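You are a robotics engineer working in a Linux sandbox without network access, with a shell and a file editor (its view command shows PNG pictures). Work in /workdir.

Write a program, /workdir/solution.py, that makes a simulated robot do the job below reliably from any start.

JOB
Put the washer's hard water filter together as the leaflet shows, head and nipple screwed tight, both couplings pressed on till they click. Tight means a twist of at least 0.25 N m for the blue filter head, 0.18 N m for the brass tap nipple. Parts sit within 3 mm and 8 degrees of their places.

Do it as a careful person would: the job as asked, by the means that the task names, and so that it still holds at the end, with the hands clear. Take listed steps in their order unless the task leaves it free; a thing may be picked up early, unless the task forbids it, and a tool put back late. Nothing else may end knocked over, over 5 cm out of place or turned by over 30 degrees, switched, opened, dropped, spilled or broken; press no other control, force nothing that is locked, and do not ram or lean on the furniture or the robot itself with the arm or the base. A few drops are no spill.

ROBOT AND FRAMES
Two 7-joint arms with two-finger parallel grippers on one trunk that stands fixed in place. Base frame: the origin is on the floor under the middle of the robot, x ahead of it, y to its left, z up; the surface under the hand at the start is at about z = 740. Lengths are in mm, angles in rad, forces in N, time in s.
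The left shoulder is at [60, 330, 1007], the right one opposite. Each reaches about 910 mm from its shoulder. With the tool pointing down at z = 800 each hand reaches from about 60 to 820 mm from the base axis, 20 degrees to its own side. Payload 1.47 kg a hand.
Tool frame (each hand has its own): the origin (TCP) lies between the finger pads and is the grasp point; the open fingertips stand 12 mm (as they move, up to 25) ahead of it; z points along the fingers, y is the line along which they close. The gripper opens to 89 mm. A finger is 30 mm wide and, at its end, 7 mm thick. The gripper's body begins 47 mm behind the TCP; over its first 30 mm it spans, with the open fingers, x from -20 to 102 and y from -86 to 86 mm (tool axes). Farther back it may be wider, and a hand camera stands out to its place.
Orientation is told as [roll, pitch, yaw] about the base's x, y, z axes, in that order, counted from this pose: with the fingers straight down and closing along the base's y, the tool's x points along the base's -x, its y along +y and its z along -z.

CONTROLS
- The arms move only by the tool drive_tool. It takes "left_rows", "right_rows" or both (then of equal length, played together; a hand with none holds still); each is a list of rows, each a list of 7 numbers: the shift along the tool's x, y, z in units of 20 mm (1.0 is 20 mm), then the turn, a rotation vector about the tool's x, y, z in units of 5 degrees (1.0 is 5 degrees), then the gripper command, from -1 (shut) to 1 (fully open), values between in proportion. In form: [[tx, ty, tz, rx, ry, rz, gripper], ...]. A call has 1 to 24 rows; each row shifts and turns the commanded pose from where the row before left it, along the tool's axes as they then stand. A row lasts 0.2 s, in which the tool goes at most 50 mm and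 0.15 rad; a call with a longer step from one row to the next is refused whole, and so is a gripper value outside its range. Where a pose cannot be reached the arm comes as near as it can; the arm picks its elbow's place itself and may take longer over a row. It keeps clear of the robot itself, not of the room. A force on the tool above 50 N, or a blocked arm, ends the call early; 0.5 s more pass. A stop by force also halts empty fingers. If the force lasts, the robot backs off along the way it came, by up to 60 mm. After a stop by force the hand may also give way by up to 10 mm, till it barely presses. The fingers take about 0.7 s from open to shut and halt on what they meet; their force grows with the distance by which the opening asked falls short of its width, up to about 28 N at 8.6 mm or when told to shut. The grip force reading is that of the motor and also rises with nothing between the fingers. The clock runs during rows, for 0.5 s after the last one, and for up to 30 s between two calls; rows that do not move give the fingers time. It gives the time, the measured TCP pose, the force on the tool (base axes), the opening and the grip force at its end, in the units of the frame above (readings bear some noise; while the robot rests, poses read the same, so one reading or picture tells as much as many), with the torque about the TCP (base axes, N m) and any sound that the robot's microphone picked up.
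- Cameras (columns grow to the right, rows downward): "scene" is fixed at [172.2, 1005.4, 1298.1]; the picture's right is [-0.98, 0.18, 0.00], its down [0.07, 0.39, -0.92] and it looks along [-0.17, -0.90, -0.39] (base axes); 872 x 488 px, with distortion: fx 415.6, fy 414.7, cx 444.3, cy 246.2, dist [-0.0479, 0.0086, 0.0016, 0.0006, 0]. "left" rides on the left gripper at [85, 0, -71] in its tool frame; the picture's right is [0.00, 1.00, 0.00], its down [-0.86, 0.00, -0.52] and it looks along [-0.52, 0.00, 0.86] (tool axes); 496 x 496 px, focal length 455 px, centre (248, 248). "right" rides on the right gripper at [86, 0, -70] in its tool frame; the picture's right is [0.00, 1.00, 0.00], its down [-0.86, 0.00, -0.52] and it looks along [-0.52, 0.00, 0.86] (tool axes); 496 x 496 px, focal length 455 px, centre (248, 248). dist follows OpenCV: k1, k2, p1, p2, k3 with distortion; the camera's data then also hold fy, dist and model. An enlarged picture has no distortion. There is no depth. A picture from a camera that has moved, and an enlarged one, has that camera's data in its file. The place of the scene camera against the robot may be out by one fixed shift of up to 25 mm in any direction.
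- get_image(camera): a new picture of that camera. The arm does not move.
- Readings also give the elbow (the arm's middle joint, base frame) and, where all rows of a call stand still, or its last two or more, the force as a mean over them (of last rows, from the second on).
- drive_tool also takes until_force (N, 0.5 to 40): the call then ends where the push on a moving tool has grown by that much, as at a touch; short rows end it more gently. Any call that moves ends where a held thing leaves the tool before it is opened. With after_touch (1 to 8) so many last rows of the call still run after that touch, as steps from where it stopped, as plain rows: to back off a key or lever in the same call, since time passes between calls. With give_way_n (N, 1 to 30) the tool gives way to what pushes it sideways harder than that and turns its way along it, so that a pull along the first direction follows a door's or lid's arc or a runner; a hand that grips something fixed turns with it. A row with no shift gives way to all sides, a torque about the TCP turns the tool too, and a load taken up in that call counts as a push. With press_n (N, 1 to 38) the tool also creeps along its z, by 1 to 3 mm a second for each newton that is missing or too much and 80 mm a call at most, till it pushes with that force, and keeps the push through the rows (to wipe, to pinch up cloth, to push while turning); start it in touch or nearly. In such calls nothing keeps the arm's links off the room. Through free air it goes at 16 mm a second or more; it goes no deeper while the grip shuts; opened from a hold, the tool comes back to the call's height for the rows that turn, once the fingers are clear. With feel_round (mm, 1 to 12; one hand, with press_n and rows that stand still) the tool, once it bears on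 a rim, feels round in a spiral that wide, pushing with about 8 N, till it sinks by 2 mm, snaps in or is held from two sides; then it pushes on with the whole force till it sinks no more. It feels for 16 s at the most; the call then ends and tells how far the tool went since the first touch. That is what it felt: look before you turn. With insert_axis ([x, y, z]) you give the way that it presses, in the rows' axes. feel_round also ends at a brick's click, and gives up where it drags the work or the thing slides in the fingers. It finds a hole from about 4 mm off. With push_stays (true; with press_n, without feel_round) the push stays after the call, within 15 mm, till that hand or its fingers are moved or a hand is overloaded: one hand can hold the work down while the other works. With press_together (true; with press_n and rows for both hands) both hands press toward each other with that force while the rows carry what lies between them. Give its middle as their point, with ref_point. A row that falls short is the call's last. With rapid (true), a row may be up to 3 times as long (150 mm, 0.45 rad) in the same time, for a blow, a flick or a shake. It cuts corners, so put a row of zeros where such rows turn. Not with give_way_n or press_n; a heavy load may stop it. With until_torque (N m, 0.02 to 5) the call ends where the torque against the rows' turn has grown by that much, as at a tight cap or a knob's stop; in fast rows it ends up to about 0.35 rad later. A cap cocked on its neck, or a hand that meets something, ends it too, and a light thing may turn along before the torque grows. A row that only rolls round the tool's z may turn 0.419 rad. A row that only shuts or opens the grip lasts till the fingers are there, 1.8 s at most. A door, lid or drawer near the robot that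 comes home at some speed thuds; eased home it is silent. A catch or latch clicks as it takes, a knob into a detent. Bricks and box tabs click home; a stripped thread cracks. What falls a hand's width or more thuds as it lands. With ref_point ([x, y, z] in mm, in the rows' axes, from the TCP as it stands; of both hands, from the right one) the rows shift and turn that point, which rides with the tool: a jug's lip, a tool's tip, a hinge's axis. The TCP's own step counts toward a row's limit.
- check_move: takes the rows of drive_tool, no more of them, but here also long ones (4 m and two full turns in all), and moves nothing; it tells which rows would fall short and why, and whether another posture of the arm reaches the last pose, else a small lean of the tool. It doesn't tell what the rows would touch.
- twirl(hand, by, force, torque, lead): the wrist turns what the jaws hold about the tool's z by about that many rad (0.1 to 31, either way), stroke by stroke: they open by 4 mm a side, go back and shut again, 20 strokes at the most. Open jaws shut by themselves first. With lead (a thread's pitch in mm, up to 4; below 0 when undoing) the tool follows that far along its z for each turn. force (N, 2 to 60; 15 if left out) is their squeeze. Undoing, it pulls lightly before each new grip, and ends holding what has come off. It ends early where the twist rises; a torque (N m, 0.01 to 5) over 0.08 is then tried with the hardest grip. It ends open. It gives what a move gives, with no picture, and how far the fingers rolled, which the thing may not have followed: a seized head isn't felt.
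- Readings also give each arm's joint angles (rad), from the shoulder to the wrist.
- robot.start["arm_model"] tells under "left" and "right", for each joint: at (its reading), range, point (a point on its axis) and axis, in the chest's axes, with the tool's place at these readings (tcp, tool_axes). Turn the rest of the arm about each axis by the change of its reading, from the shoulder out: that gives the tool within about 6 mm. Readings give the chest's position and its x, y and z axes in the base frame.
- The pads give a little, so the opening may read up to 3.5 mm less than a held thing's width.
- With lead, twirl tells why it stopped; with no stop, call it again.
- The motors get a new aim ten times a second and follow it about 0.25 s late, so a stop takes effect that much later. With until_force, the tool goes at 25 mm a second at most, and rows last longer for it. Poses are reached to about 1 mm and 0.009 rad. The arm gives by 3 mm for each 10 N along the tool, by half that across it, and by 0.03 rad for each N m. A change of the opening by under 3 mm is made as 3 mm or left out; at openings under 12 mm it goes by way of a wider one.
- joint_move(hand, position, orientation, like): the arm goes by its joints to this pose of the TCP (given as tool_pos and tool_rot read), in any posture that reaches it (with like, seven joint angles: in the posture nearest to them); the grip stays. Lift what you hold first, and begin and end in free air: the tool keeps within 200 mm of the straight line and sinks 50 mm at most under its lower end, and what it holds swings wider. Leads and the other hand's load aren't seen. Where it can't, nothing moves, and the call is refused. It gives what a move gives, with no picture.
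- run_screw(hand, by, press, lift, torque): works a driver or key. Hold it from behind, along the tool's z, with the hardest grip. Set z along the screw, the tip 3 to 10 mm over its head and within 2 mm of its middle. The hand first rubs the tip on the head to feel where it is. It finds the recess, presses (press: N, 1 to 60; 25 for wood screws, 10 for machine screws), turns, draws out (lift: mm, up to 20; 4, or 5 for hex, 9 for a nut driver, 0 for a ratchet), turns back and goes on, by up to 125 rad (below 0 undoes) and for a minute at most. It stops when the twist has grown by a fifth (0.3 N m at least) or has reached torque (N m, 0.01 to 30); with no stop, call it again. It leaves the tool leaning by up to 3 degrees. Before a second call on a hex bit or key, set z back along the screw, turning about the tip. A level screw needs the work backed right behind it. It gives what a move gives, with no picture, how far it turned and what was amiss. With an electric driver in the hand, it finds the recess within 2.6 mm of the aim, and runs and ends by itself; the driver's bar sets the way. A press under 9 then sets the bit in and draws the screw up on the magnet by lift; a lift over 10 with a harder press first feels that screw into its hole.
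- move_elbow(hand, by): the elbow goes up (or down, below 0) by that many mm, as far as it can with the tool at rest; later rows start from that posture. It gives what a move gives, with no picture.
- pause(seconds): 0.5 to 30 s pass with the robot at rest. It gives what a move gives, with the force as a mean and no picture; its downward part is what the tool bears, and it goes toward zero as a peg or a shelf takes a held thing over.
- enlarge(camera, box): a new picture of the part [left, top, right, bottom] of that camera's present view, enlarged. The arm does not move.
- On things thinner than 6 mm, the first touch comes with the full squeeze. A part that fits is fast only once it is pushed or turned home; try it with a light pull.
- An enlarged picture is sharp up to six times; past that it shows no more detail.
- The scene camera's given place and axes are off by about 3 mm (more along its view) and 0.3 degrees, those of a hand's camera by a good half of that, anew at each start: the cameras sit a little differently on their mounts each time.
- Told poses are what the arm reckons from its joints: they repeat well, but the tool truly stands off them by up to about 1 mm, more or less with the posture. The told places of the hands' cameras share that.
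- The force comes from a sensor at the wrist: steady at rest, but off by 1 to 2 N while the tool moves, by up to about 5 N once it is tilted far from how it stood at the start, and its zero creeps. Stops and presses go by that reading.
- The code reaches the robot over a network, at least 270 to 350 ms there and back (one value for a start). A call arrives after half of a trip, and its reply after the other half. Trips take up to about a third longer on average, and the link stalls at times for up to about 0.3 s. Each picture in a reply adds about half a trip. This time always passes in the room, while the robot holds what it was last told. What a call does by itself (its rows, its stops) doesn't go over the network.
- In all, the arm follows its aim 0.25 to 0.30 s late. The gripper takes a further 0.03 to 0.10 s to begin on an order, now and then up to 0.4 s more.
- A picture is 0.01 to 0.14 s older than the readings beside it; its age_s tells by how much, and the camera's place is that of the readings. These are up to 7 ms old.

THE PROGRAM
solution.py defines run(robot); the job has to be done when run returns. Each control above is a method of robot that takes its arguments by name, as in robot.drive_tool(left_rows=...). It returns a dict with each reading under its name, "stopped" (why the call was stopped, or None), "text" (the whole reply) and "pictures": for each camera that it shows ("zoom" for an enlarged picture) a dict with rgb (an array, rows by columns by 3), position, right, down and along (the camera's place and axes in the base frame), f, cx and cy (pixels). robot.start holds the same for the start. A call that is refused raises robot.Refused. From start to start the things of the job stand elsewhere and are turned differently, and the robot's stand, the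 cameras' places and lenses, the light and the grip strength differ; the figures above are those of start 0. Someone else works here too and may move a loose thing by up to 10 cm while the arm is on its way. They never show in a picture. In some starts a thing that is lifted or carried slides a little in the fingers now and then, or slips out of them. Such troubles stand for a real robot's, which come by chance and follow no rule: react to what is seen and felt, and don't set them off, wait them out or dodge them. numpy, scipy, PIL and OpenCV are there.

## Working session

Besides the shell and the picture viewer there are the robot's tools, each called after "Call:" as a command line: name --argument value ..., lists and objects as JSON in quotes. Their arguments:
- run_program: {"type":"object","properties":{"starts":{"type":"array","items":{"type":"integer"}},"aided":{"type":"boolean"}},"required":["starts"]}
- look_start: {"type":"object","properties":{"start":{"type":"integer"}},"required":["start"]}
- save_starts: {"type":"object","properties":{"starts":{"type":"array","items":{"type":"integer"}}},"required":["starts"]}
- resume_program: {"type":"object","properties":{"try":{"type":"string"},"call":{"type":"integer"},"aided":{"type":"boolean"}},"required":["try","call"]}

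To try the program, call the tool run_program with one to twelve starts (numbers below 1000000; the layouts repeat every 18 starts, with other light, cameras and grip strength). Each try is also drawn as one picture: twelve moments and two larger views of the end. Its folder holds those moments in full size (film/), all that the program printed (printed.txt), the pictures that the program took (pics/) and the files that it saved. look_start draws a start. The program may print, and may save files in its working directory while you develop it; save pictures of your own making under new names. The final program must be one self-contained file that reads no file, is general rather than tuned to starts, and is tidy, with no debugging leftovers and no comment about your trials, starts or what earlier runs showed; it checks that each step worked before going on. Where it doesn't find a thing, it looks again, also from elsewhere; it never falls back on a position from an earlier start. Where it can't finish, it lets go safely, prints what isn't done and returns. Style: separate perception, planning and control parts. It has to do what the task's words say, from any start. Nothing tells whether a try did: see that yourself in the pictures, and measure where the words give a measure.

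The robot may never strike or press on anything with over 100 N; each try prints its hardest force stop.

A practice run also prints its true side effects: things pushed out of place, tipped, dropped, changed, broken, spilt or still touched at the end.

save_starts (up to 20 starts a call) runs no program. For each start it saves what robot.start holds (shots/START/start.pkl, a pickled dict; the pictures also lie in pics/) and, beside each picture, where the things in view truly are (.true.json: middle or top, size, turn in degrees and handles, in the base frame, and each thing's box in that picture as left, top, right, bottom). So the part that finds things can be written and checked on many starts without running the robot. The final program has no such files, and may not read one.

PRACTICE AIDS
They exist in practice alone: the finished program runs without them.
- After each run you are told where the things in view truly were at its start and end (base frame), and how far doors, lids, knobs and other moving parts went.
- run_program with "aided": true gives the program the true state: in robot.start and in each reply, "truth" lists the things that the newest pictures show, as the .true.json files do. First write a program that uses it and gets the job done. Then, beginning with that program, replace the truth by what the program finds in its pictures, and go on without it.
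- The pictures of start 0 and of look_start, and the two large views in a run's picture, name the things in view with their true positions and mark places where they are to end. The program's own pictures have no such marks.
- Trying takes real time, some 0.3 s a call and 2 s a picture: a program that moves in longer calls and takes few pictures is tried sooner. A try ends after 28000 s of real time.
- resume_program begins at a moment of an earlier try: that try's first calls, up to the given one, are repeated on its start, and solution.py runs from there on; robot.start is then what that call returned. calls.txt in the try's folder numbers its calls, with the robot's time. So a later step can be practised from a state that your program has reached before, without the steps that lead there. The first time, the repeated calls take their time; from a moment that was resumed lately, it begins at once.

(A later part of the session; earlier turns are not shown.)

```bash
cd /workdir && cat src/4_control.py
```

```text
# =====================================================================================
# Control
# =====================================================================================

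FULLY_OPEN = 89.0
TOUCH = 3.5  # N
PRESS = 34.0  # N


class Refusal(Trouble):
    """The robot would not make a move."""


class Link:
    """The line to the robot; it keeps the newest readings."""

    def __init__(self, robot):
        self.robot, self.reading = robot, robot.start

    def call(self, control, **arguments):
        try:
            reply = getattr(self.robot, control)(**arguments)
        except self.robot.Refused as refusal:
            raise Refusal(f"{control} was refused: {refusal}") from None
        if "left_tool_pos" in reply:
            self.reading = reply
        return reply


class Hand:
    """One arm with its gripper and camera. `aim` is the commanded pose, `load` what it holds."""

    def __init__(self, link, side):
        self.link, self.side = link, side
        start = link.reading
        self.arm = Arm(start["arm_model"][side], Pose(np.array(start["chest position"], float), np.transpose(start["chest axes"])))
        self.lens = Lens(start["pictures"][side], self.pose)
        self.aim, self.asked = self.pose, min(self.opening, FULLY_OPEN)
        self.load = None
        self.steadying = False

    def _read(self, name):
        return np.array(self.link.reading[f"{self.side}_{name}"], float)

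    @property
    def pose(self):
        return Pose(self._read("tool_pos"), Rotation.from_euler("xyz", self._read("tool_rot")).as_matrix() @ TOOL_DOWN)

    @property
    def opening(self):
        return float(self._read("opening"))

    @property
    def joints(self):
        return self._read("joint angles")

    @property
    def load_height(self):
        return float((self.pose @ self.load.pose).p[2] - TABLE)

    def twist(self, readings):
        """The mean torque about the vertical, at rest."""
        total = 0.0
        for _ in range(readings):
            self.link.call("pause", seconds=0.5)
            total += self._read("wrist_torque")[2]
        return total / readings

    def view(self, focus, radius=None):
        """A picture: the whole view, or an enlargement of a ball round the focus."""
        if radius is None:
            picture = self.link.call("get_image", camera=self.side)["pictures"][self.side]
        else:
            box = self.lens.box_round(self.pose, focus, radius)
            picture = self.link.call("enlarge", camera=self.side, box=box)["pictures"]["zoom"]
        if self.lens.cast is None:
            self.lens.learn_cast(picture)
        return View(picture, self.lens, self.opening, focus)

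    def _check_load(self):
        if self.load and self.opening < self.asked + 1.5:
            raise Trouble(f"the {self.load.part.name} has slipped")

    def follow(self, poses, **guards):
        """Go through the poses, one row each; return the robot's replies."""
        replies = []
        for first in range(0, len(poses), 24):
            batch = poses[first:first + 24]
            steps = [start.inverse() @ end for start, end in zip([self.aim, *batch], batch)]
            rows = [[*map(float, step.p / 20), *map(float, turn_between(np.eye(3), step.R) / (5 * DEG)),
                     float(2 * self.asked / FULLY_OPEN - 1)] for step in steps]
            replies.append(self.link.call("drive_tool", **{f"{self.side}_rows": rows}, **guards))
            strayed = np.linalg.norm(self.pose.p - batch[-1].p) > 3 and "until_force" not in guards
            self.aim = self.pose if replies[-1]["stopped"] or strayed else batch[-1]
            self._check_load()
            if replies[-1]["stopped"]:
                break
        return replies

    @staticmethod
    def line(start, goal, step):
        rotation = turn_between(start.R, goal.R)
        count = int(max(np.linalg.norm(goal.p - start.p) / step, np.linalg.norm(rotation) / 0.14)) + 1
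        return [Pose(start.p + k * (goal.p - start.p), turn(k * rotation) @ start.R) for k in np.arange(1, count + 1) / count]

    def slide(self, goal, step=20.0):
        """Go straight to the goal, through free air."""
        stopped = self.follow(self.line(self.aim, goal, step))[-1]["stopped"]
        if stopped:
            raise Trouble(stopped)

    def feel(self, goal, slow=10.0, force=TOUCH):
        """Go straight toward the goal, the last stretch slowly; tell whether something was touched."""
        way = goal.p - self.aim.p
        brink = goal.shifted(-unit(way) * slow)
        quick = self.line(self.aim, brink, 10.0) if np.linalg.norm(way) > slow + 2 else []
        poses = quick + self.line(brink if quick else self.aim, goal, 1.3)
        return bool(self.follow(poses, until_force=force)[-1]["stopped"])

    def trim(self, goal):
        """Go to the goal and take up what the arm falls short of it by."""
        self.slide(goal)
        short = goal.p - self.pose.p
        if np.linalg.norm(short[:2]) > 0.25:
            self.slide(self.aim.shifted(short))

    def swing(self, goal, angles):
        """Go to the goal by the joints."""
        reply = self.link.call("joint_move", hand=self.side, position=goal.p.tolist(), like=angles.tolist(),
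                               orientation=Rotation.from_matrix(goal.R @ TOOL_DOWN).as_euler("xyz").tolist())
        self.aim = self.pose if reply["stopped"] else goal
        self._check_load()
        if reply["stopped"]:
            raise Trouble(reply["stopped"])

    def open_to(self, width):
        if abs(width - self.asked) > 1:
            self.asked = float(np.clip(width, 0, FULLY_OPEN))
            self.follow([self.aim])

    def close_on(self, width):
        """Squeeze something this wide; tell whether it is there."""
        self.open_to(max(width - 11, 4.5))
        return max(width - 4.5, self.asked + 1.5) < self.opening < width + 3.5

    def let_go(self, width):
        self.load = None
        self.open_to(width)


class Mover:
    """Takes the hands about the room."""

    def __init__(self, planner):
        self.planner, self.hands = planner, planner.hands

    def _go(self, hand, goal):
        if np.linalg.norm(goal.p - hand.pose.p) < 2 and np.linalg.norm(turn_between(hand.pose.R, goal.R)) < 0.03:
            return
        for route in islice(self.planner.routes(hand, goal), 6):
            try:
                for pose, angles in route:
                    hand.swing(pose, angles)
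                return
            except Refusal:
                continue
        raise Trouble(f"no clear way for the {hand.side} hand")

    def park(self, hand):
        side = np.sign(hand.arm.shoulder[1])
        self._go(hand, Pose(np.array([280.0, 365.0 * side, 1080.0]), tool_axes(-side * 80 * DEG)))

    def travel(self, hand, goal):
        for other in self.hands:
            if other is not hand and not other.steadying:
                self.park(other)
        self._go(hand, goal)


class Scout:
    """Points the cameras at things and keeps the world up to date with what they show."""

    SURVEY = ((500, 130, 185), (480, -130, 175), (440, -410, 150), (660, -300, 165))

    def __init__(self, world, mover):
        self.world, self.mover, self.hands = world, mover, mover.hands

    def _view_from(self, target, distance, slope, heading):
        hands = self.hands[:1] if target[1] > 60 else self.hands[1:]
        hand, pose = self.mover.planner.viewpoint(hands, target, distance, slope, heading)
        hand.open_to(FULLY_OPEN)
        self.mover.travel(hand, pose)
        return hand, hand.view(target)

    def _recognise(self, hand, view, wanted):
        """Look closely at each spot that might be a wanted part, and keep the best sighting of each."""
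        things = self.world.things

        def vacant(place):
            taken = (thing.middle for thing in things.values() if thing.match > 0.62 or thing.part not in wanted)
            return self.world.room.holds(place) and all(level_distance(place, other) > 28 for other in taken)

        guesses = sorted((guess for part in wanted for guess in detect(view, part, vacant)), key=likelihood, reverse=True)
        visited = []
        for guess in guesses:
            needed = things[guess.part].match - 0.1 if guess.part in things else 0.3
            if guess.match < needed or not vacant(guess.middle) or any(level_distance(guess.middle, v) < 20 for v in visited):
                continue
            visited.append(guess.middle)
            best = identify(hand.view(guess.middle, 95 if guess.part is BOWL else 48), guess)
            if best.part in wanted and best.match > (things[best.part].match if best.part in things else GOOD_MATCH):
                things[best.part] = best

    def survey(self):
        """Look over the whole table."""
        for x, y, heading in self.SURVEY:
            hand, view = self._view_from(np.array([x, y, TABLE]), 560, 66 * DEG, heading * DEG)
            self.world.room.add(view)
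            self._recognise(hand, view, [BOWL] + [step.part for step in LEAFLET])
        if not self.world.things:
            raise Trouble("none of the parts is to be seen")
        self.world.room.measure(self.world.things.values())

    def locate(self, part):
        """The part; if its place isn't known, it is looked for where it was and then everywhere."""
        lookouts = [(self.world.last_seen[part], 400, 70, 180)] if part in self.world.last_seen else []
        lookouts += [((x, y), 560, 66, heading) for x, y, heading in self.SURVEY]
        lookouts += [((x, y), 430, 60, 180 - np.sign(y) * 60) for x in (380, 620) for y in (-380, -130, 130)]
        for place, distance, slope, heading in lookouts:
            if part in self.world.things:
                break
            try:
                self._recognise(*self._view_from(at_height(place, TABLE), distance, slope * DEG, heading * DEG), [part])
            except Trouble:
                continue
        if part not in self.world.things:
            raise Trouble(f"the {part.name} is nowhere to be seen")
        return self.world.things[part]

    def _view_past_load(self, hand, focus, radius):
        view = hand.view(focus, radius)
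        if hand.load:
            view.cover((view.tool @ hand.load.pose).apply(outline_points(hand.load.part)), 1.5)
        return view

    def confirm(self, hand, part):
        """Look at a part from where the hand is; it has to be about where it was."""
        thing = self.world.things[part]
        focus, radius = (thing.pose.apply([15, 0, 35]), 85) if part is BOWL else (thing.middle, part.shape.radius + 28)
        seen = recheck(self._view_past_load(hand, focus, radius), thing)
        if seen.match < (FAIR_MATCH if level_distance(seen.middle, thing.middle) < 5 else GOOD_MATCH):
            self.world.forget(part)
            raise Trouble(f"the {part.name} is not where it was")
        self.world.things[part] = seen
        return seen

    def sight_landmark(self, hand, part=None):
        """Measure where the seat for this part is, and put the bowl there."""
        for again in (False, True):
            if again or part is GREY_COUPLING:
                self.confirm(hand, BOWL)
            landmark = self.world.landmark(part)
            view = self._view_past_load(hand, landmark.middle, landmark.part.shape.radius + 14)
            seen = fit_landmark(view, landmark)
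            if seen.match > FAIR_MATCH:
                bowl = self.world.things[BOWL]
                self.world.things[BOWL] = replace(bowl, pose=bowl.pose.shifted(at_height(seen.pose.p - landmark.pose.p, 0)))
                return view, seen
        raise Trouble(f"the {landmark.part.name} does not show clearly")

    def sight_load(self, hand):
        """Measure how the held part sits between the fingers."""
        held = Thing(hand.load.part, hand.pose @ hand.load.pose)
        seen = fit_in_hand(hand.view(held.middle, held.part.shape.radius + 20), hand.load)
        if seen.match < POOR_MATCH:
            raise Trouble(f"the {held.part.name} does not show clearly in the hand")
        hand.load = seen

    def calibrate(self, hand):
        """Learn how the hand's camera truly sits, from opposite views of the top of the filter."""
        if hand.lens.calibrated:
            return
        landmark = self.world.landmark()
        top = landmark.pose.p + UP * (landmark.part.shape.height + 16)
        hand.open_to(FULLY_OPEN)
        sightings = []
        for pose in self.mover.planner.opposite_views(hand, top):
            self.mover.travel(hand, pose)
            if not sightings:
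                self.confirm(hand, BOWL)
            view, seen = self.sight_landmark(hand)
            sightings.append((view, seen.middle))
        hand.lens.calibrate(sightings)
        if not hand.lens.calibrated:
            raise Trouble("the views of the bowl do not agree")

    def sight_seated(self, hand, step):
        """The part as it sits on its seat, seen from where the hand is; None if it isn't there."""
        self.sight_landmark(hand, step.part)
        seat = self.world.seat(step.part, (step.home + step.mouth) / 2)
        view = hand.view(seat.middle, (step.mouth - step.home + step.part.shape.height) / 3 + step.part.shape.radius + 8)
        seen = fit_height(view, seat, step.home - 3, step.mouth + 4)
        return seen if seen.match > POOR_MATCH else None


class Worker:
    """Handles the parts: takes, sets down, seats, screws and presses them."""

    SEARCH = ((0, 0), (0, 0), (0.9, 0), (-0.9, 0), (0, 0.9), (0, -0.9))

    def __init__(self, world, mover, scout):
        self.world, self.mover, self.scout, self.planner = world, mover, scout, mover.planner
        self.left, self.right = mover.hands

    @staticmethod
    def _close_in(hand, pose, width, what):
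        """From the standoff, come in along the fingers and squeeze."""
        hand.slide(backed_off(pose, STANDOFF - 15))
        if hand.feel(pose, 5.0, 5.0) and np.linalg.norm(hand.pose.p - pose.p) > 2:
            raise Trouble(f"the fingers met something on their way to the {what}")
        if not hand.close_on(width):
            raise Trouble(f"the fingers missed the {what}")

    def take(self, grasp):
        """Make the grasp, after a close look, and lift the thing a little."""
        hand, part = grasp.hand, grasp.load.part
        believed = self.world.things[part]
        hand.open_to(min(hand.asked, grasp.opening))
        self.mover.travel(hand, backed_off(grasp.pose))
        hand.open_to(grasp.opening)
        seen = self.scout.confirm(hand, part)
        swivel = wrap(seen.heading - believed.heading)
        if np.linalg.norm(seen.middle - believed.middle) > 9 or max(abs(swivel), abs(seen.tilt - believed.tilt)) > 10 * DEG:
            raise Replan
        correction = Pose(at_height(seen.middle, believed.middle[2]), tilted(swivel)) @ Pose(-believed.middle, np.eye(3))
        pose = correction @ grasp.pose
        self._close_in(hand, pose, grasp.width, part.name)
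        if part is RING and seen.pose.p[2] > TABLE + REST_HEIGHT / 2 and self.world.rest is None:
            self.world.rest = seen.middle
        hand.load = grasp.load
        if part is not BOWL:
            self.world.forget(part)
        hand.slide(hand.aim.shifted(UP * 28), 10.0)

    def set_down(self, hand, goal):
        pose = goal.pose @ hand.load.pose.inverse()
        self.mover.travel(hand, pose.shifted(UP * 28))
        hand.feel(pose.shifted(-UP * 6), 12.0)
        part, width = hand.load.part, hand.opening
        self.world.things[part] = goal if goal.tilt > 30 * DEG or part is BOWL else resting(part, goal.pose.p, 0.0, 0.0)
        hand.let_go(width + (10 if part is RING else 18))
        hand.slide(backed_off(hand.aim), 12.0)

    def move(self, grasp, goals_for):
        """Take a thing and set it down at the best of the goals."""
        self.take(grasp)
        if grasp.load.part is not BOWL:
            self.scout.sight_load(grasp.hand)
        self.set_down(grasp.hand, self.planner.landing(grasp.hand, goals_for))

    def _line_up(self, hand, step):
        """Wait over the seat, measure seat and load, and give the pose that puts one on the other."""
        def over_mouth():
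            axis = hand.pose.R @ hand.load.pose.z
            axes = turn(np.cross(axis, UP) / np.sinc(angle_between(axis, UP) / np.pi)) @ hand.pose.R
            return Pose(self.world.seat(step.part, step.mouth).pose.p - axes @ hand.load.pose.p, axes)

        poses, costs = self.planner.seatings(hand, step, hand.load, hand.opening)
        costs += [0.3 * np.linalg.norm(turn_between(hand.pose.R, pose.R)) for pose in poses]
        self.mover.travel(hand, cheapest(poses, costs, f"fit the {step.part.name}").shifted(HOVER * UP))
        self.scout.sight_landmark(hand, step.part)
        self.scout.sight_load(hand)
        if angle_between(hand.pose.R @ hand.load.pose.z, UP) > 8 * DEG:
            return None
        return over_mouth()

    def seat(self, hand, step):
        """Lower the held part into its seat, press it home if it is a coupling, and let go."""
        depth = step.mouth - step.lodged
        for offset in self.SEARCH:
            mouth = self._line_up(hand, step)
            if mouth is None:
                continue
            hand.trim(mouth.shifted(mouth.R[:, :2] @ offset + 6 * UP))
            hand.feel(hand.aim.shifted(-UP * (6 + depth + 1.5)), 99.0)
            if hand.load_height < step.lodged + min(depth / 2, 2.0) or step.part is RING:
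                break
            hand.slide(hand.aim.shifted(UP * (HOVER + step.mouth - hand.load_height)))
        else:
            raise Trouble(f"the {step.part.name} does not go into its seat")
        if step.clicks:
            self._press_home(hand, step)
        elif not step.pitch:
            hand.slide(hand.pose.shifted(0.4 * UP))
        self.world.fitted[step.part] = step.lodged if step.pitch else step.home
        hand.let_go(hand.opening + (8 if step.part is RING else 12))
        hand.slide(backed_off(hand.aim), 12.0)
        hand.open_to(70)

    def _press_home(self, hand, step):
        goal = hand.aim.shifted(-UP * (hand.load_height - step.home + 14))
        replies = hand.follow(hand.line(hand.aim, goal, 1.2), until_force=PRESS)
        hand.slide(hand.pose)
        if any("click" in reply["text"] for reply in replies):
            self.world.clicked.add(step.part)

    def steady_bowl(self):
        """Pinch the base with the left hand."""
        hand = self.left
        pose = self.planner.hold_pose(self.world.things[BOWL].pose)
        if not np.isfinite(self.planner.rate_landings(hand, [pose], HOLD_OPENING, [BOWL])[0]):
            raise Trouble("no way to hold the base")
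        hand.open_to(HOLD_OPENING)
        self.mover.travel(hand, backed_off(pose))
        self._close_in(hand, self.planner.hold_pose(self.scout.confirm(hand, BOWL).pose), 2 * BASE_HALF_WIDTH, "base")
        hand.steadying = True

    def free_bowl(self):
        self.left.open_to(HOLD_OPENING)
        self.left.steadying = False
        self.left.slide(backed_off(self.left.aim), 12.0)

    def screw(self, step):
        """Turn the part down its thread, stroke by stroke, and tighten it."""
        hand, part = self.right, step.part

        def grip_point():
            return self.world.seat(part, self.world.fitted[part] + part.tips + finger_reach(part.width)).pose.p

        hand.open_to(part.width + 12)
        start = self.planner.stroke_start(hand, grip_point())
        self.mover.travel(hand, backed_off(start))
        self.scout.sight_landmark(hand)
        self._close_in(hand, Pose(grip_point(), start.R), part.width, part.name)
        feed = step.pitch * STROKE / (2 * np.pi)
        for _ in range(int((step.lodged - step.home) / feed) + 8):
            first = hand.aim
            sink = min(feed, self.world.fitted[part] - step.home)
            stroke = [first.rolled(k * STROKE).shifted(-k * sink * UP) for k in np.arange(1, 19) / 18]
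            tight = hand.follow(stroke, until_torque=0.6 * step.twist)[-1]["stopped"] and self._tighten(hand, step)
            self.world.fitted[part] = max(self.world.fitted[part] - (first.p[2] - hand.aim.p[2]), step.home)
            hand.open_to(part.width + 12)
            if tight:
                hand.slide(backed_off(Pose(hand.aim.p, start.R)), 12.0)
                return
            hand.slide(Pose(grip_point(), start.R))
            if not hand.close_on(part.width):
                raise Trouble(f"the fingers missed the {part.name}")
        raise Trouble(f"the {part.name} does not get tight")

    @staticmethod
    def _tighten(hand, step):
        """Turn on in small steps until the twist is there; False if it doesn't build up."""
        for _ in range(16):
            twist = hand.twist(2)
            if twist > step.twist - 0.04 and (twist + 2 * hand.twist(4)) / 3 > step.twist - 0.02:
                return True
            hand.slide(hand.aim.rolled(np.clip(12 * (step.twist - twist), 1.0, 3.0) * DEG))
        return False

    def make_safe(self):
        """After a mishap: get the hands away from things, and put down what they hold."""
        for hand in (self.right, self.left):
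            if hand.load:
                load, hand.load = hand.load, None
                self.world.last_seen[load.part] = hand.pose.p
                if hand.opening < hand.asked + 1.5:
                    hand.open_to(0)
                if hand.opening > 3:
                    hand.load = load
                elif load.part is BOWL:
                    self.world.forget(BOWL)
            elif hand.asked < hand.opening - 1.5:
                hand.open_to(hand.opening + 12)
            hand.steadying = False
            if hand.pose.p[2] < TABLE + 220:
                hand.feel(backed_off(hand.aim, 55), 0.0, 15.0)
            if hand.load:
                self.set_down(hand, self.planner.put_aside(hand))
```

```bash
cd /workdir && cat src/5_job.py dev/fake.py dev/trace.py dev/build.sh dev/pt.py
```

```text
# =====================================================================================
# The job
# =====================================================================================


class Job:
    """Works through the leaflet, checking each step and trying it again if need be."""

    TRIES = 9

    def __init__(self, robot):
        link = Link(robot)
        self.world = World()
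        self.planner = Planner(self.world, (Hand(link, "left"), Hand(link, "right")))
        self.mover = Mover(self.planner)
        self.scout = Scout(self.world, self.mover)
        self.worker = Worker(self.world, self.mover, self.scout)
        self.done = []

    def persist(self, action, *arguments):
        """Do something, making things safe and starting it anew after each mishap."""
        for _ in range(self.TRIES):
            try:
                return action(*arguments)
            except Replan:
                continue
            except Trouble as trouble:
                print(f"Trying again: {trouble}.")
                self.tidy(self.worker.make_safe)
        raise Trouble("too many tries")

    @staticmethod
    def tidy(action, *arguments):
        try:
            action(*arguments)
        except Trouble as trouble:
            print(f"While clearing up: {trouble}.")

    def station_bowl(self):
        """See to it that the bowl stands where both hands can work on it."""
        bowl = self.scout.locate(BOWL)
        if self.world.station is None or level_distance(bowl.pose.p, self.world.station) > 15:
            move = self.planner.move_to_station()
            if move:
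                self.worker.move(*move)
            self.world.station = self.world.things[BOWL].pose.p

    def fetch(self, step):
        """Get the part into a hand, upright; stand it up or shift it first if it needs that."""
        for _ in range(4):
            thing = self.scout.locate(step.part)
            if thing.tilt < 30 * DEG:
                grasp = self.planner.grasp_to_fit(thing, step)
                if grasp:
                    self.scout.calibrate(grasp.hand)
                    self.worker.take(grasp)
                    return grasp.hand
                move = self.planner.shift(thing)
            else:
                try:
                    move = self.planner.stand_up(thing)
                except Trouble:
                    move = self.planner.shift(thing)
            self.worker.move(*move)
        raise Trouble(f"the {step.part.name} does not stay upright")

    def check(self, hand, step, highest):
        """See that the part sits on its seat, no higher than this."""
        seen = self.scout.sight_seated(hand, step)
        if seen is None:
            del self.world.fitted[step.part]
            self.world.last_seen[step.part] = self.world.things[BOWL].pose.p
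            raise Trouble(f"the {step.part.name} is not on its seat")
        self.world.fitted[step.part] = height = seen.pose.p[2] - TABLE
        if height > highest:
            raise Trouble(f"the {step.part.name} sits {height - step.home:.0f} mm too high")

    def fit(self, step):
        if step.part not in self.world.fitted:
            self.station_bowl()
            self.scout.calibrate(self.worker.right)
            hand = self.fetch(step)
            self.worker.seat(hand, step)
            self.check(hand, step, (step.lodged if step.pitch else step.home) + 2.5)
        if step.pitch:
            self.worker.steady_bowl()
            self.worker.screw(step)
            self.check(self.worker.right, step, step.home + 2.5)
            self.worker.free_bowl()

    def run(self):
        try:
            self.persist(self.scout.survey)
            for step in LEAFLET:
                self.persist(self.fit, step)
                self.done.append(step)
        except Trouble as trouble:
            print(f"Giving up: {trouble}.")
        for hand in self.planner.hands:
            self.tidy(self.mover.park, hand)
        undone = [step.part.name for step in LEAFLET if step not in self.done]
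        print(f"Not fitted: {', '.join(undone)}." if undone else "The filter is put together.")


def run(robot):
    Job(robot).run()
"""kinematic dry run of the job's planning, with true places in place of pictures"""
import pickle,sys,json,glob,time
for f in sorted(glob.glob('/workdir/src/[0-5]_*.py')): exec(compile(open(f).read(),f,'exec'))
np.set_printoptions(precision=0,suppress=True,linewidth=200)
TN={'steel strainer':STRAINER,'white pleated cartridge':WHITE_CARTRIDGE,'green divider':DIVIDER,'orange descaler cartridge':ORANGE_CARTRIDGE,'black sealing ring':RING,'blue filter head':HEAD,'red screen washer':WASHER,'brass tap nipple':NIPPLE,'yellow hose coupling':YELLOW_COUPLING,'grey hose coupling':GREY_COUPLING,'clear filter bowl':BOWL}
ROOMS=pickle.load(open('/workdir/dev/rooms.pkl','rb'))
def truth(l):
    T={}
    for f in glob.glob(f'/workdir/shots/{l}/pics/*.true.json'):
        for t in json.load(open(f))['things']: T[t['name']]=t
    for d in glob.glob('/workdir/runs/016_*'):
        if int(d[-2:])%18==l:
            for t in json.load(open(d+'/truth.json')): T.update(t)
    return T
class Fake:
    class Refused(Exception): pass
    def __init__(s,l):
        s.start=pickle.load(open(f'/workdir/shots/{l}/start.pkl','rb')); s.r=dict(s.start); s.n=0
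    def put(s,side,pose,q):
        s.r=dict(s.r); s.r[side+'_tool_pos']=pose.p; s.r[side+'_tool_rot']=Rotation.from_matrix(pose.R@TOOL_DOWN).as_euler('xyz'); s.r[side+'_joint angles']=q; s.r['stopped']=None; s.r['text']='click'; return s.r
    def joint_move(s,hand,position,orientation,like):
        s.n+=1; return s.put(hand,Pose(np.array(position),Rotation.from_euler('xyz',orientation).as_matrix()@TOOL_DOWN),like)
    def pause(s,seconds): s.r['right_wrist_torque']=[0,0,.4]; return s.r
    def drive_tool(s,**k):
        side='left' if 'left_rows' in k else 'right'; h=s.hands[side=='right']; p=h.aim
        for r in k[side+'_rows']:
            assert np.linalg.norm(r[:3])*20<=50 and np.linalg.norm(r[3:6])*5*DEG<=.15
            p=p@Pose(np.array(r[:3])*20,turn(np.array(r[3:6])*5*DEG))
        q,c=h.arm.solve([p])
        if not np.isfinite(c[0]): print('   unreachable row',side,p.p)
        w=(r[6]+1)*44.5; o=s.r[side+'_opening']; s.put(side,p,q[0])
        s.r[side+'_opening']=max(w,s.w.get(side,0)) if w<o else w
        if 'until_torque' in k: s.r['stopped']='torque'
        return s.r
def dry(l,seed,verbose=False,jitter=0):
    rng=np.random.default_rng(seed); rob=Fake(l); job=Job(rob); rob.hands=job.planner.hands; rob.w={}; W=job.world; notes=[]
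    def survey():
        for x,y,h in Scout.SURVEY: job.scout._view_from(np.array([x,y,TABLE]),560,66*DEG,h*DEG)
        for n,t in truth(l).items():
            if n in TN:
                p=TN[n]; c=np.array(t['centre'])
                W.things[p]=resting(p,c-20*level(t['yaw']*DEG),t['yaw']*DEG,0) if p is BOWL else resting(p,c,rng.uniform(-np.pi,np.pi)*(t['tilt']>30),t['tilt']*DEG,753. if p is RING else TABLE)
        P=np.array([t.middle for t in W.things.values()]); r=W.room
        r.near,r.wall,r.back,r.clutter=ROOMS.get(l,(P[:,0].min()-45,P[:,1].min()-70,r.back*0+P[:,0].max()+55,[]))
        for p in list(W.things):
            if jitter and p is not RING and rng.random()<jitter:
                for _ in range(50):
                    d=level(rng.uniform(0,7))*rng.uniform(30,100); t=W.things[p]
                    if W.room_at((t.middle+d)[None],[p])[0]>(70 if p is BOWL else 40) and min(level_distance(t.middle+d,h.arm.shoulder) for h in rob.hands)<700: W.things[p]=replace(t,pose=t.pose.shifted(d)); break
    job.scout.survey=survey
    Hand.view=lambda *a:None
    job.scout.locate=lambda p:W.things[p]
    job.scout.confirm=lambda h,p:W.things[p]
    job.scout.sight_landmark=lambda h,p=None:(None,W.landmark(p))
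    job.scout.sight_load=lambda h:None
    job.scout.sight_seated=lambda h,st:W.seat(st.part,W.fitted[st.part] if not h.link.robot.w.get('screwed') else st.home)
    Lens.calibrate=lambda s,x:setattr(s,'calibrated',True)
    co=getattr(Hand,'_co',Hand.close_on); Hand._co=co
    def close_on(s,w): rob.w[s.side]=w; return co(s,w)
    Hand.close_on=close_on
    tk=job.worker.take
    def take(g):
        t=W.things[g.load.part]; notes.append(f"{g.load.part.name.split()[0][:4] if g.load.part not in(HEAD,BOWL) else g.load.part.name[7:]}:{g.hand.side[0]}{angle_between(-g.pose.z,UP)/DEG:.0f}/{g.cost:.0f}"); tk(g)
    job.worker.take=take
    sc=job.worker.screw
    def screw(st): sc(st); W.fitted[st.part]=st.home
    job.worker.screw=screw
    job.TRIES=2; t0=time.time()
    import io,contextlib
    o=io.StringIO()
    with contextlib.redirect_stdout(o): job.run()
    b=W.things[BOWL]
    print(l,'OK ' if len(job.done)==10 else 'FAIL',f'{time.time()-t0:.0f}s jm{rob.n} st{b.pose.p[:2]}{b.heading/DEG:.0f}',' '.join(notes),'' if o.getvalue().startswith('The filter') else '\n   '+o.getvalue().replace('\n',' | '),flush=True)
    return job
if __name__=='__main__':
    for l in eval(sys.argv[1]):
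        if all(n in truth(l) for n in TN): dry(l,int(sys.argv[2]) if len(sys.argv)>2 else 0,jitter=float(sys.argv[3]) if len(sys.argv)>3 else 0)
        else: print(l,'missing',[n for n in TN if n not in truth(l)])


# ---------------- dev trace ----------------
import pickle as _pk, time as _tm, traceback as _tb, json as _js
np.set_printoptions(precision=1, suppress=True, linewidth=200)
_L = open("log.txt", "w"); _S = {"n": 0, "pic": 0, "truth": {}, "fits": [], "depth": 0, "clock": 0}
_TN = {'steel strainer': STRAINER, 'white pleated cartridge': WHITE_CARTRIDGE, 'green divider': DIVIDER, 'orange descaler cartridge': ORANGE_CARTRIDGE, 'black sealing ring': RING, 'blue filter head': HEAD, 'red screen washer': WASHER, 'brass tap nipple': NIPPLE, 'yellow hose coupling': YELLOW_COUPLING, 'grey hose coupling': GREY_COUPLING, 'clear filter bowl': BOWL}
def _log(*a):
    print(f"{_S['n']:4d} {_S['clock']:6.1f}", *a, file=_L, flush=True)
_call = Link.call
def _traced(self, control, **k):
    try:
        r = _call(self, control, **k)
    except Trouble as e:
        _log("REFUSED", control, e); raise
    _S["n"] += 1; _S["clock"] = r.get("clock", _S["clock"])
    if control in ("get_image", "enlarge"):
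        _S["pic"] += 1
        t = r.get("truth") or []
        t = t["things"] if isinstance(t, dict) else t
        _S["truth"] = {_TN[x["name"]]: x for x in t if x["name"] in _TN}
        return r
    side = k.get("hand") or ("left" if "left_rows" in k else "right")
    extra = [l for l in r["text"].split("\n") if l and not l.startswith(("left_", "right_", "chest", "clock", "head pan", "left joints", "right joints"))]
    rows = k.get(side + "_rows"); R = Rotation.from_euler("xyz", r[side + "_tool_rot"]).as_matrix() @ TOOL_DOWN
    what = f"rows{len(rows)} g{(rows[-1][6] + 1) * 44.5:.0f}" + "".join(f" {a[6]}{v:.2g}" for a, v in k.items() if a.startswith("until")) if rows else control[:5]
    dq = f" dq{np.abs(np.array(k['like']) - r[side + '_joint angles']).max():.2f}" if "like" in k else ""
    _log("   ", side[0].upper(), what, r[side + "_tool_pos"], f"h{heading_of(R[:, 0]) / DEG:.0f} l{angle_between(-R[:, 2], UP) / DEG:.0f}{dq}", "F", r[side + "_wrist_force"], "T", r[side + "_wrist_torque"], "o", r[side + "_opening"], " | ".join(e[:150] for e in extra))
    return r
Link.call = _traced
_vinit = View.__init__
def _vi(self, picture, lens, opening, focus):
    self.rec = dict(pic=_S["pic"], mount=(lens.mount.p, lens.mount.R), cast=lens.cast, error=lens.error, calibrated=lens.calibrated, opening=opening, focus=focus, covers=None)
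    self.truth = _S["truth"]; _vinit(self, picture, lens, opening, focus); self.rec["covers"] = []
View.__init__ = _vi
_vc = View.cover
def _cover(self, points, margin=0.0):
    if self.rec["covers"] is not None: self.rec["covers"].append((points, margin))
    _vc(self, points, margin)
View.cover = _cover
def _flat(t): return (t.part.name, t.pose.p, t.pose.R, t.match)
def _wrapfit(name):
    f = globals()[name]
    def g(view, thing, *a):
        _S["depth"] += 1
        try: out = f(view, thing, *a)
        finally: _S["depth"] -= 1
        if _S["depth"]: return out
        w, b = out, thing
        if name == "fit_in_hand": w, b = (Thing(t.part, view.tool @ t.pose) for t in (out, thing))
        part = BOWL if out.part in (FLANGE, SPIGOT) else out.part
        t = view.truth.get(part); note = ""
        if t:
            c = np.array(t["centre"], float); m = w.middle
            if part is BOWL:
                c = c + (36 if out.part is SPIGOT else -20) * level(t["yaw"] * DEG); c[2] = m[2]
            note = f"err {m - c} true tilt {t['tilt']}" + (f" yaw {t['yaw']}" if part is BOWL else "")
        _log(f"  {name} p{view.rec['pic']} {out.part.name} m{out.match:.2f} at {w.middle} tilt {w.tilt / DEG:.1f} h{w.heading / DEG:.0f} moved {w.middle - b.middle}", note)
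        _S["fits"].append(dict(view.rec, fn=name, thing=_flat(thing), args=a, out=_flat(out), truth=t))
        return out
    globals()[name] = g
for _n in ("identify", "recheck", "fit_landmark", "fit_in_hand", "fit_height"): _wrapfit(_n)
def _show(x):
    if isinstance(x, Step): return x.part.name
    if isinstance(x, Part): return x.name
    if isinstance(x, Hand): return x.side
    if isinstance(x, Thing): return f"{x.part.name}@{x.middle} t{x.tilt / DEG:.0f} h{x.heading / DEG:.0f}"
    if isinstance(x, Grasp): return f"{x.hand.side} {x.load.part.name} cost {x.cost:.1f}"
    return ""
def _wrapm(cls, name):
    f = getattr(cls, name)
    def g(self, *a):
        _log(f"{name.upper()}", *map(_show, a))
        try: return f(self, *a)
        except Trouble as e:
            if not getattr(e, "told", 0): _log("TROUBLE", type(e).__name__, e); e.told = 1
            raise
    setattr(cls, name, g)
for _c, _ns in ((Job, "fit station_bowl"), (Worker, "take set_down seat screw steady_bowl make_safe"), (Scout, "survey")):
    for _n in _ns.split(): _wrapm(_c, _n)
_cal = Lens.calibrate
def _calib(self, s):
    r = _cal(self, s); _log("CALIBRATED", f"{r:.2f}", self.error[:3], self.error[3:] * 1000); return r
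Lens.calibrate = _calib
def run(robot):
    job = Job(robot); job.TRIES = _TRIES
    try: job.run()
    except Exception:
        _log("CRASH", _tb.format_exc()); print(_tb.format_exc()[-900:])
    r = job.world.room
    _log("END", [s.part.name for s in job.done], f"cpu {_tm.process_time():.0f}")
    _pk.dump(dict(fits=_S["fits"], room=(r.near, r.wall, r.back, r.clutter)), open("fits.pkl", "wb"))
#!/bin/bash
# usage: build.sh [tries]  (no argument: the clean program)
cd /workdir; cat src/[0-5]_*.py > solution.py
if [ -n "$1" ]; then cat dev/trace.py >> solution.py; echo "_TRIES = $1" >> solution.py; fi
python3 -c "import ast,sys; ast.parse(open('/workdir/solution.py').read())" && wc -l solution.py
import json,glob,time,sys
from PIL import Image
for f in ('0_head','1_parts','2_perception'): exec(compile(open(f'/workdir/src/{f}.py').read(),f,'exec'))
np.set_printoptions(precision=2,suppress=True,linewidth=180)
def load(path):
    d=json.load(open(path.replace('.png','.json')))
    d={k:(np.array(v,float) if isinstance(v,list) else v) for k,v in d.items()}
    d['rgb']=np.array(Image.open(path).convert('RGB')); return d
_a=np.array([-.518,0,.855]); _a/=np.linalg.norm(_a); _r=np.array([0,1.,0])
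MOUNT=Pose(np.array([85.,0,-71]),np.column_stack([_r,np.cross(_a,_r),_a]))
def mklens(path):
    p=load(path); L=Lens(p,camera_pose(p)@MOUNT.inverse()); L.learn_cast(p); return L
def mkview(path,focus=None,opening=89,lens=None):
    p=load(path); cam=camera_pose(p); L=lens or mklens(path)
    if focus is None: focus=cam.p+cam.z*(750-cam.p[2])/cam.z[2]
    return View(p,L,opening,focus)
TN={'steel strainer':STRAINER,'white pleated cartridge':WHITE_CARTRIDGE,'green divider':DIVIDER,'orange descaler cartridge':ORANGE_CARTRIDGE,'black sealing ring':RING,'blue filter head':HEAD,'red screen washer':WASHER,'brass tap nipple':NIPPLE,'yellow hose coupling':YELLOW_COUPLING,'grey hose coupling':GREY_COUPLING,'clear filter bowl':BOWL}
def centre(t): return t.middle+(20*t.pose.R[:,0] if t.part is BOWL else 0)
def overlay(v,things,k=1):
    im=cv2.resize(np.clip(v.rgb*.9,0,255).astype(np.uint8),None,fx=k,fy=k,interpolation=cv2.INTER_CUBIC)
    for t in things:
        f=t.part.shape.features(t.pose,v.eye)
        for p in (v.project(f.edges)+.5)*k-.5: cv2.circle(im,(int(round(p[0])),int(round(p[1]))),0,(255,0,255),-1)
    return im
```

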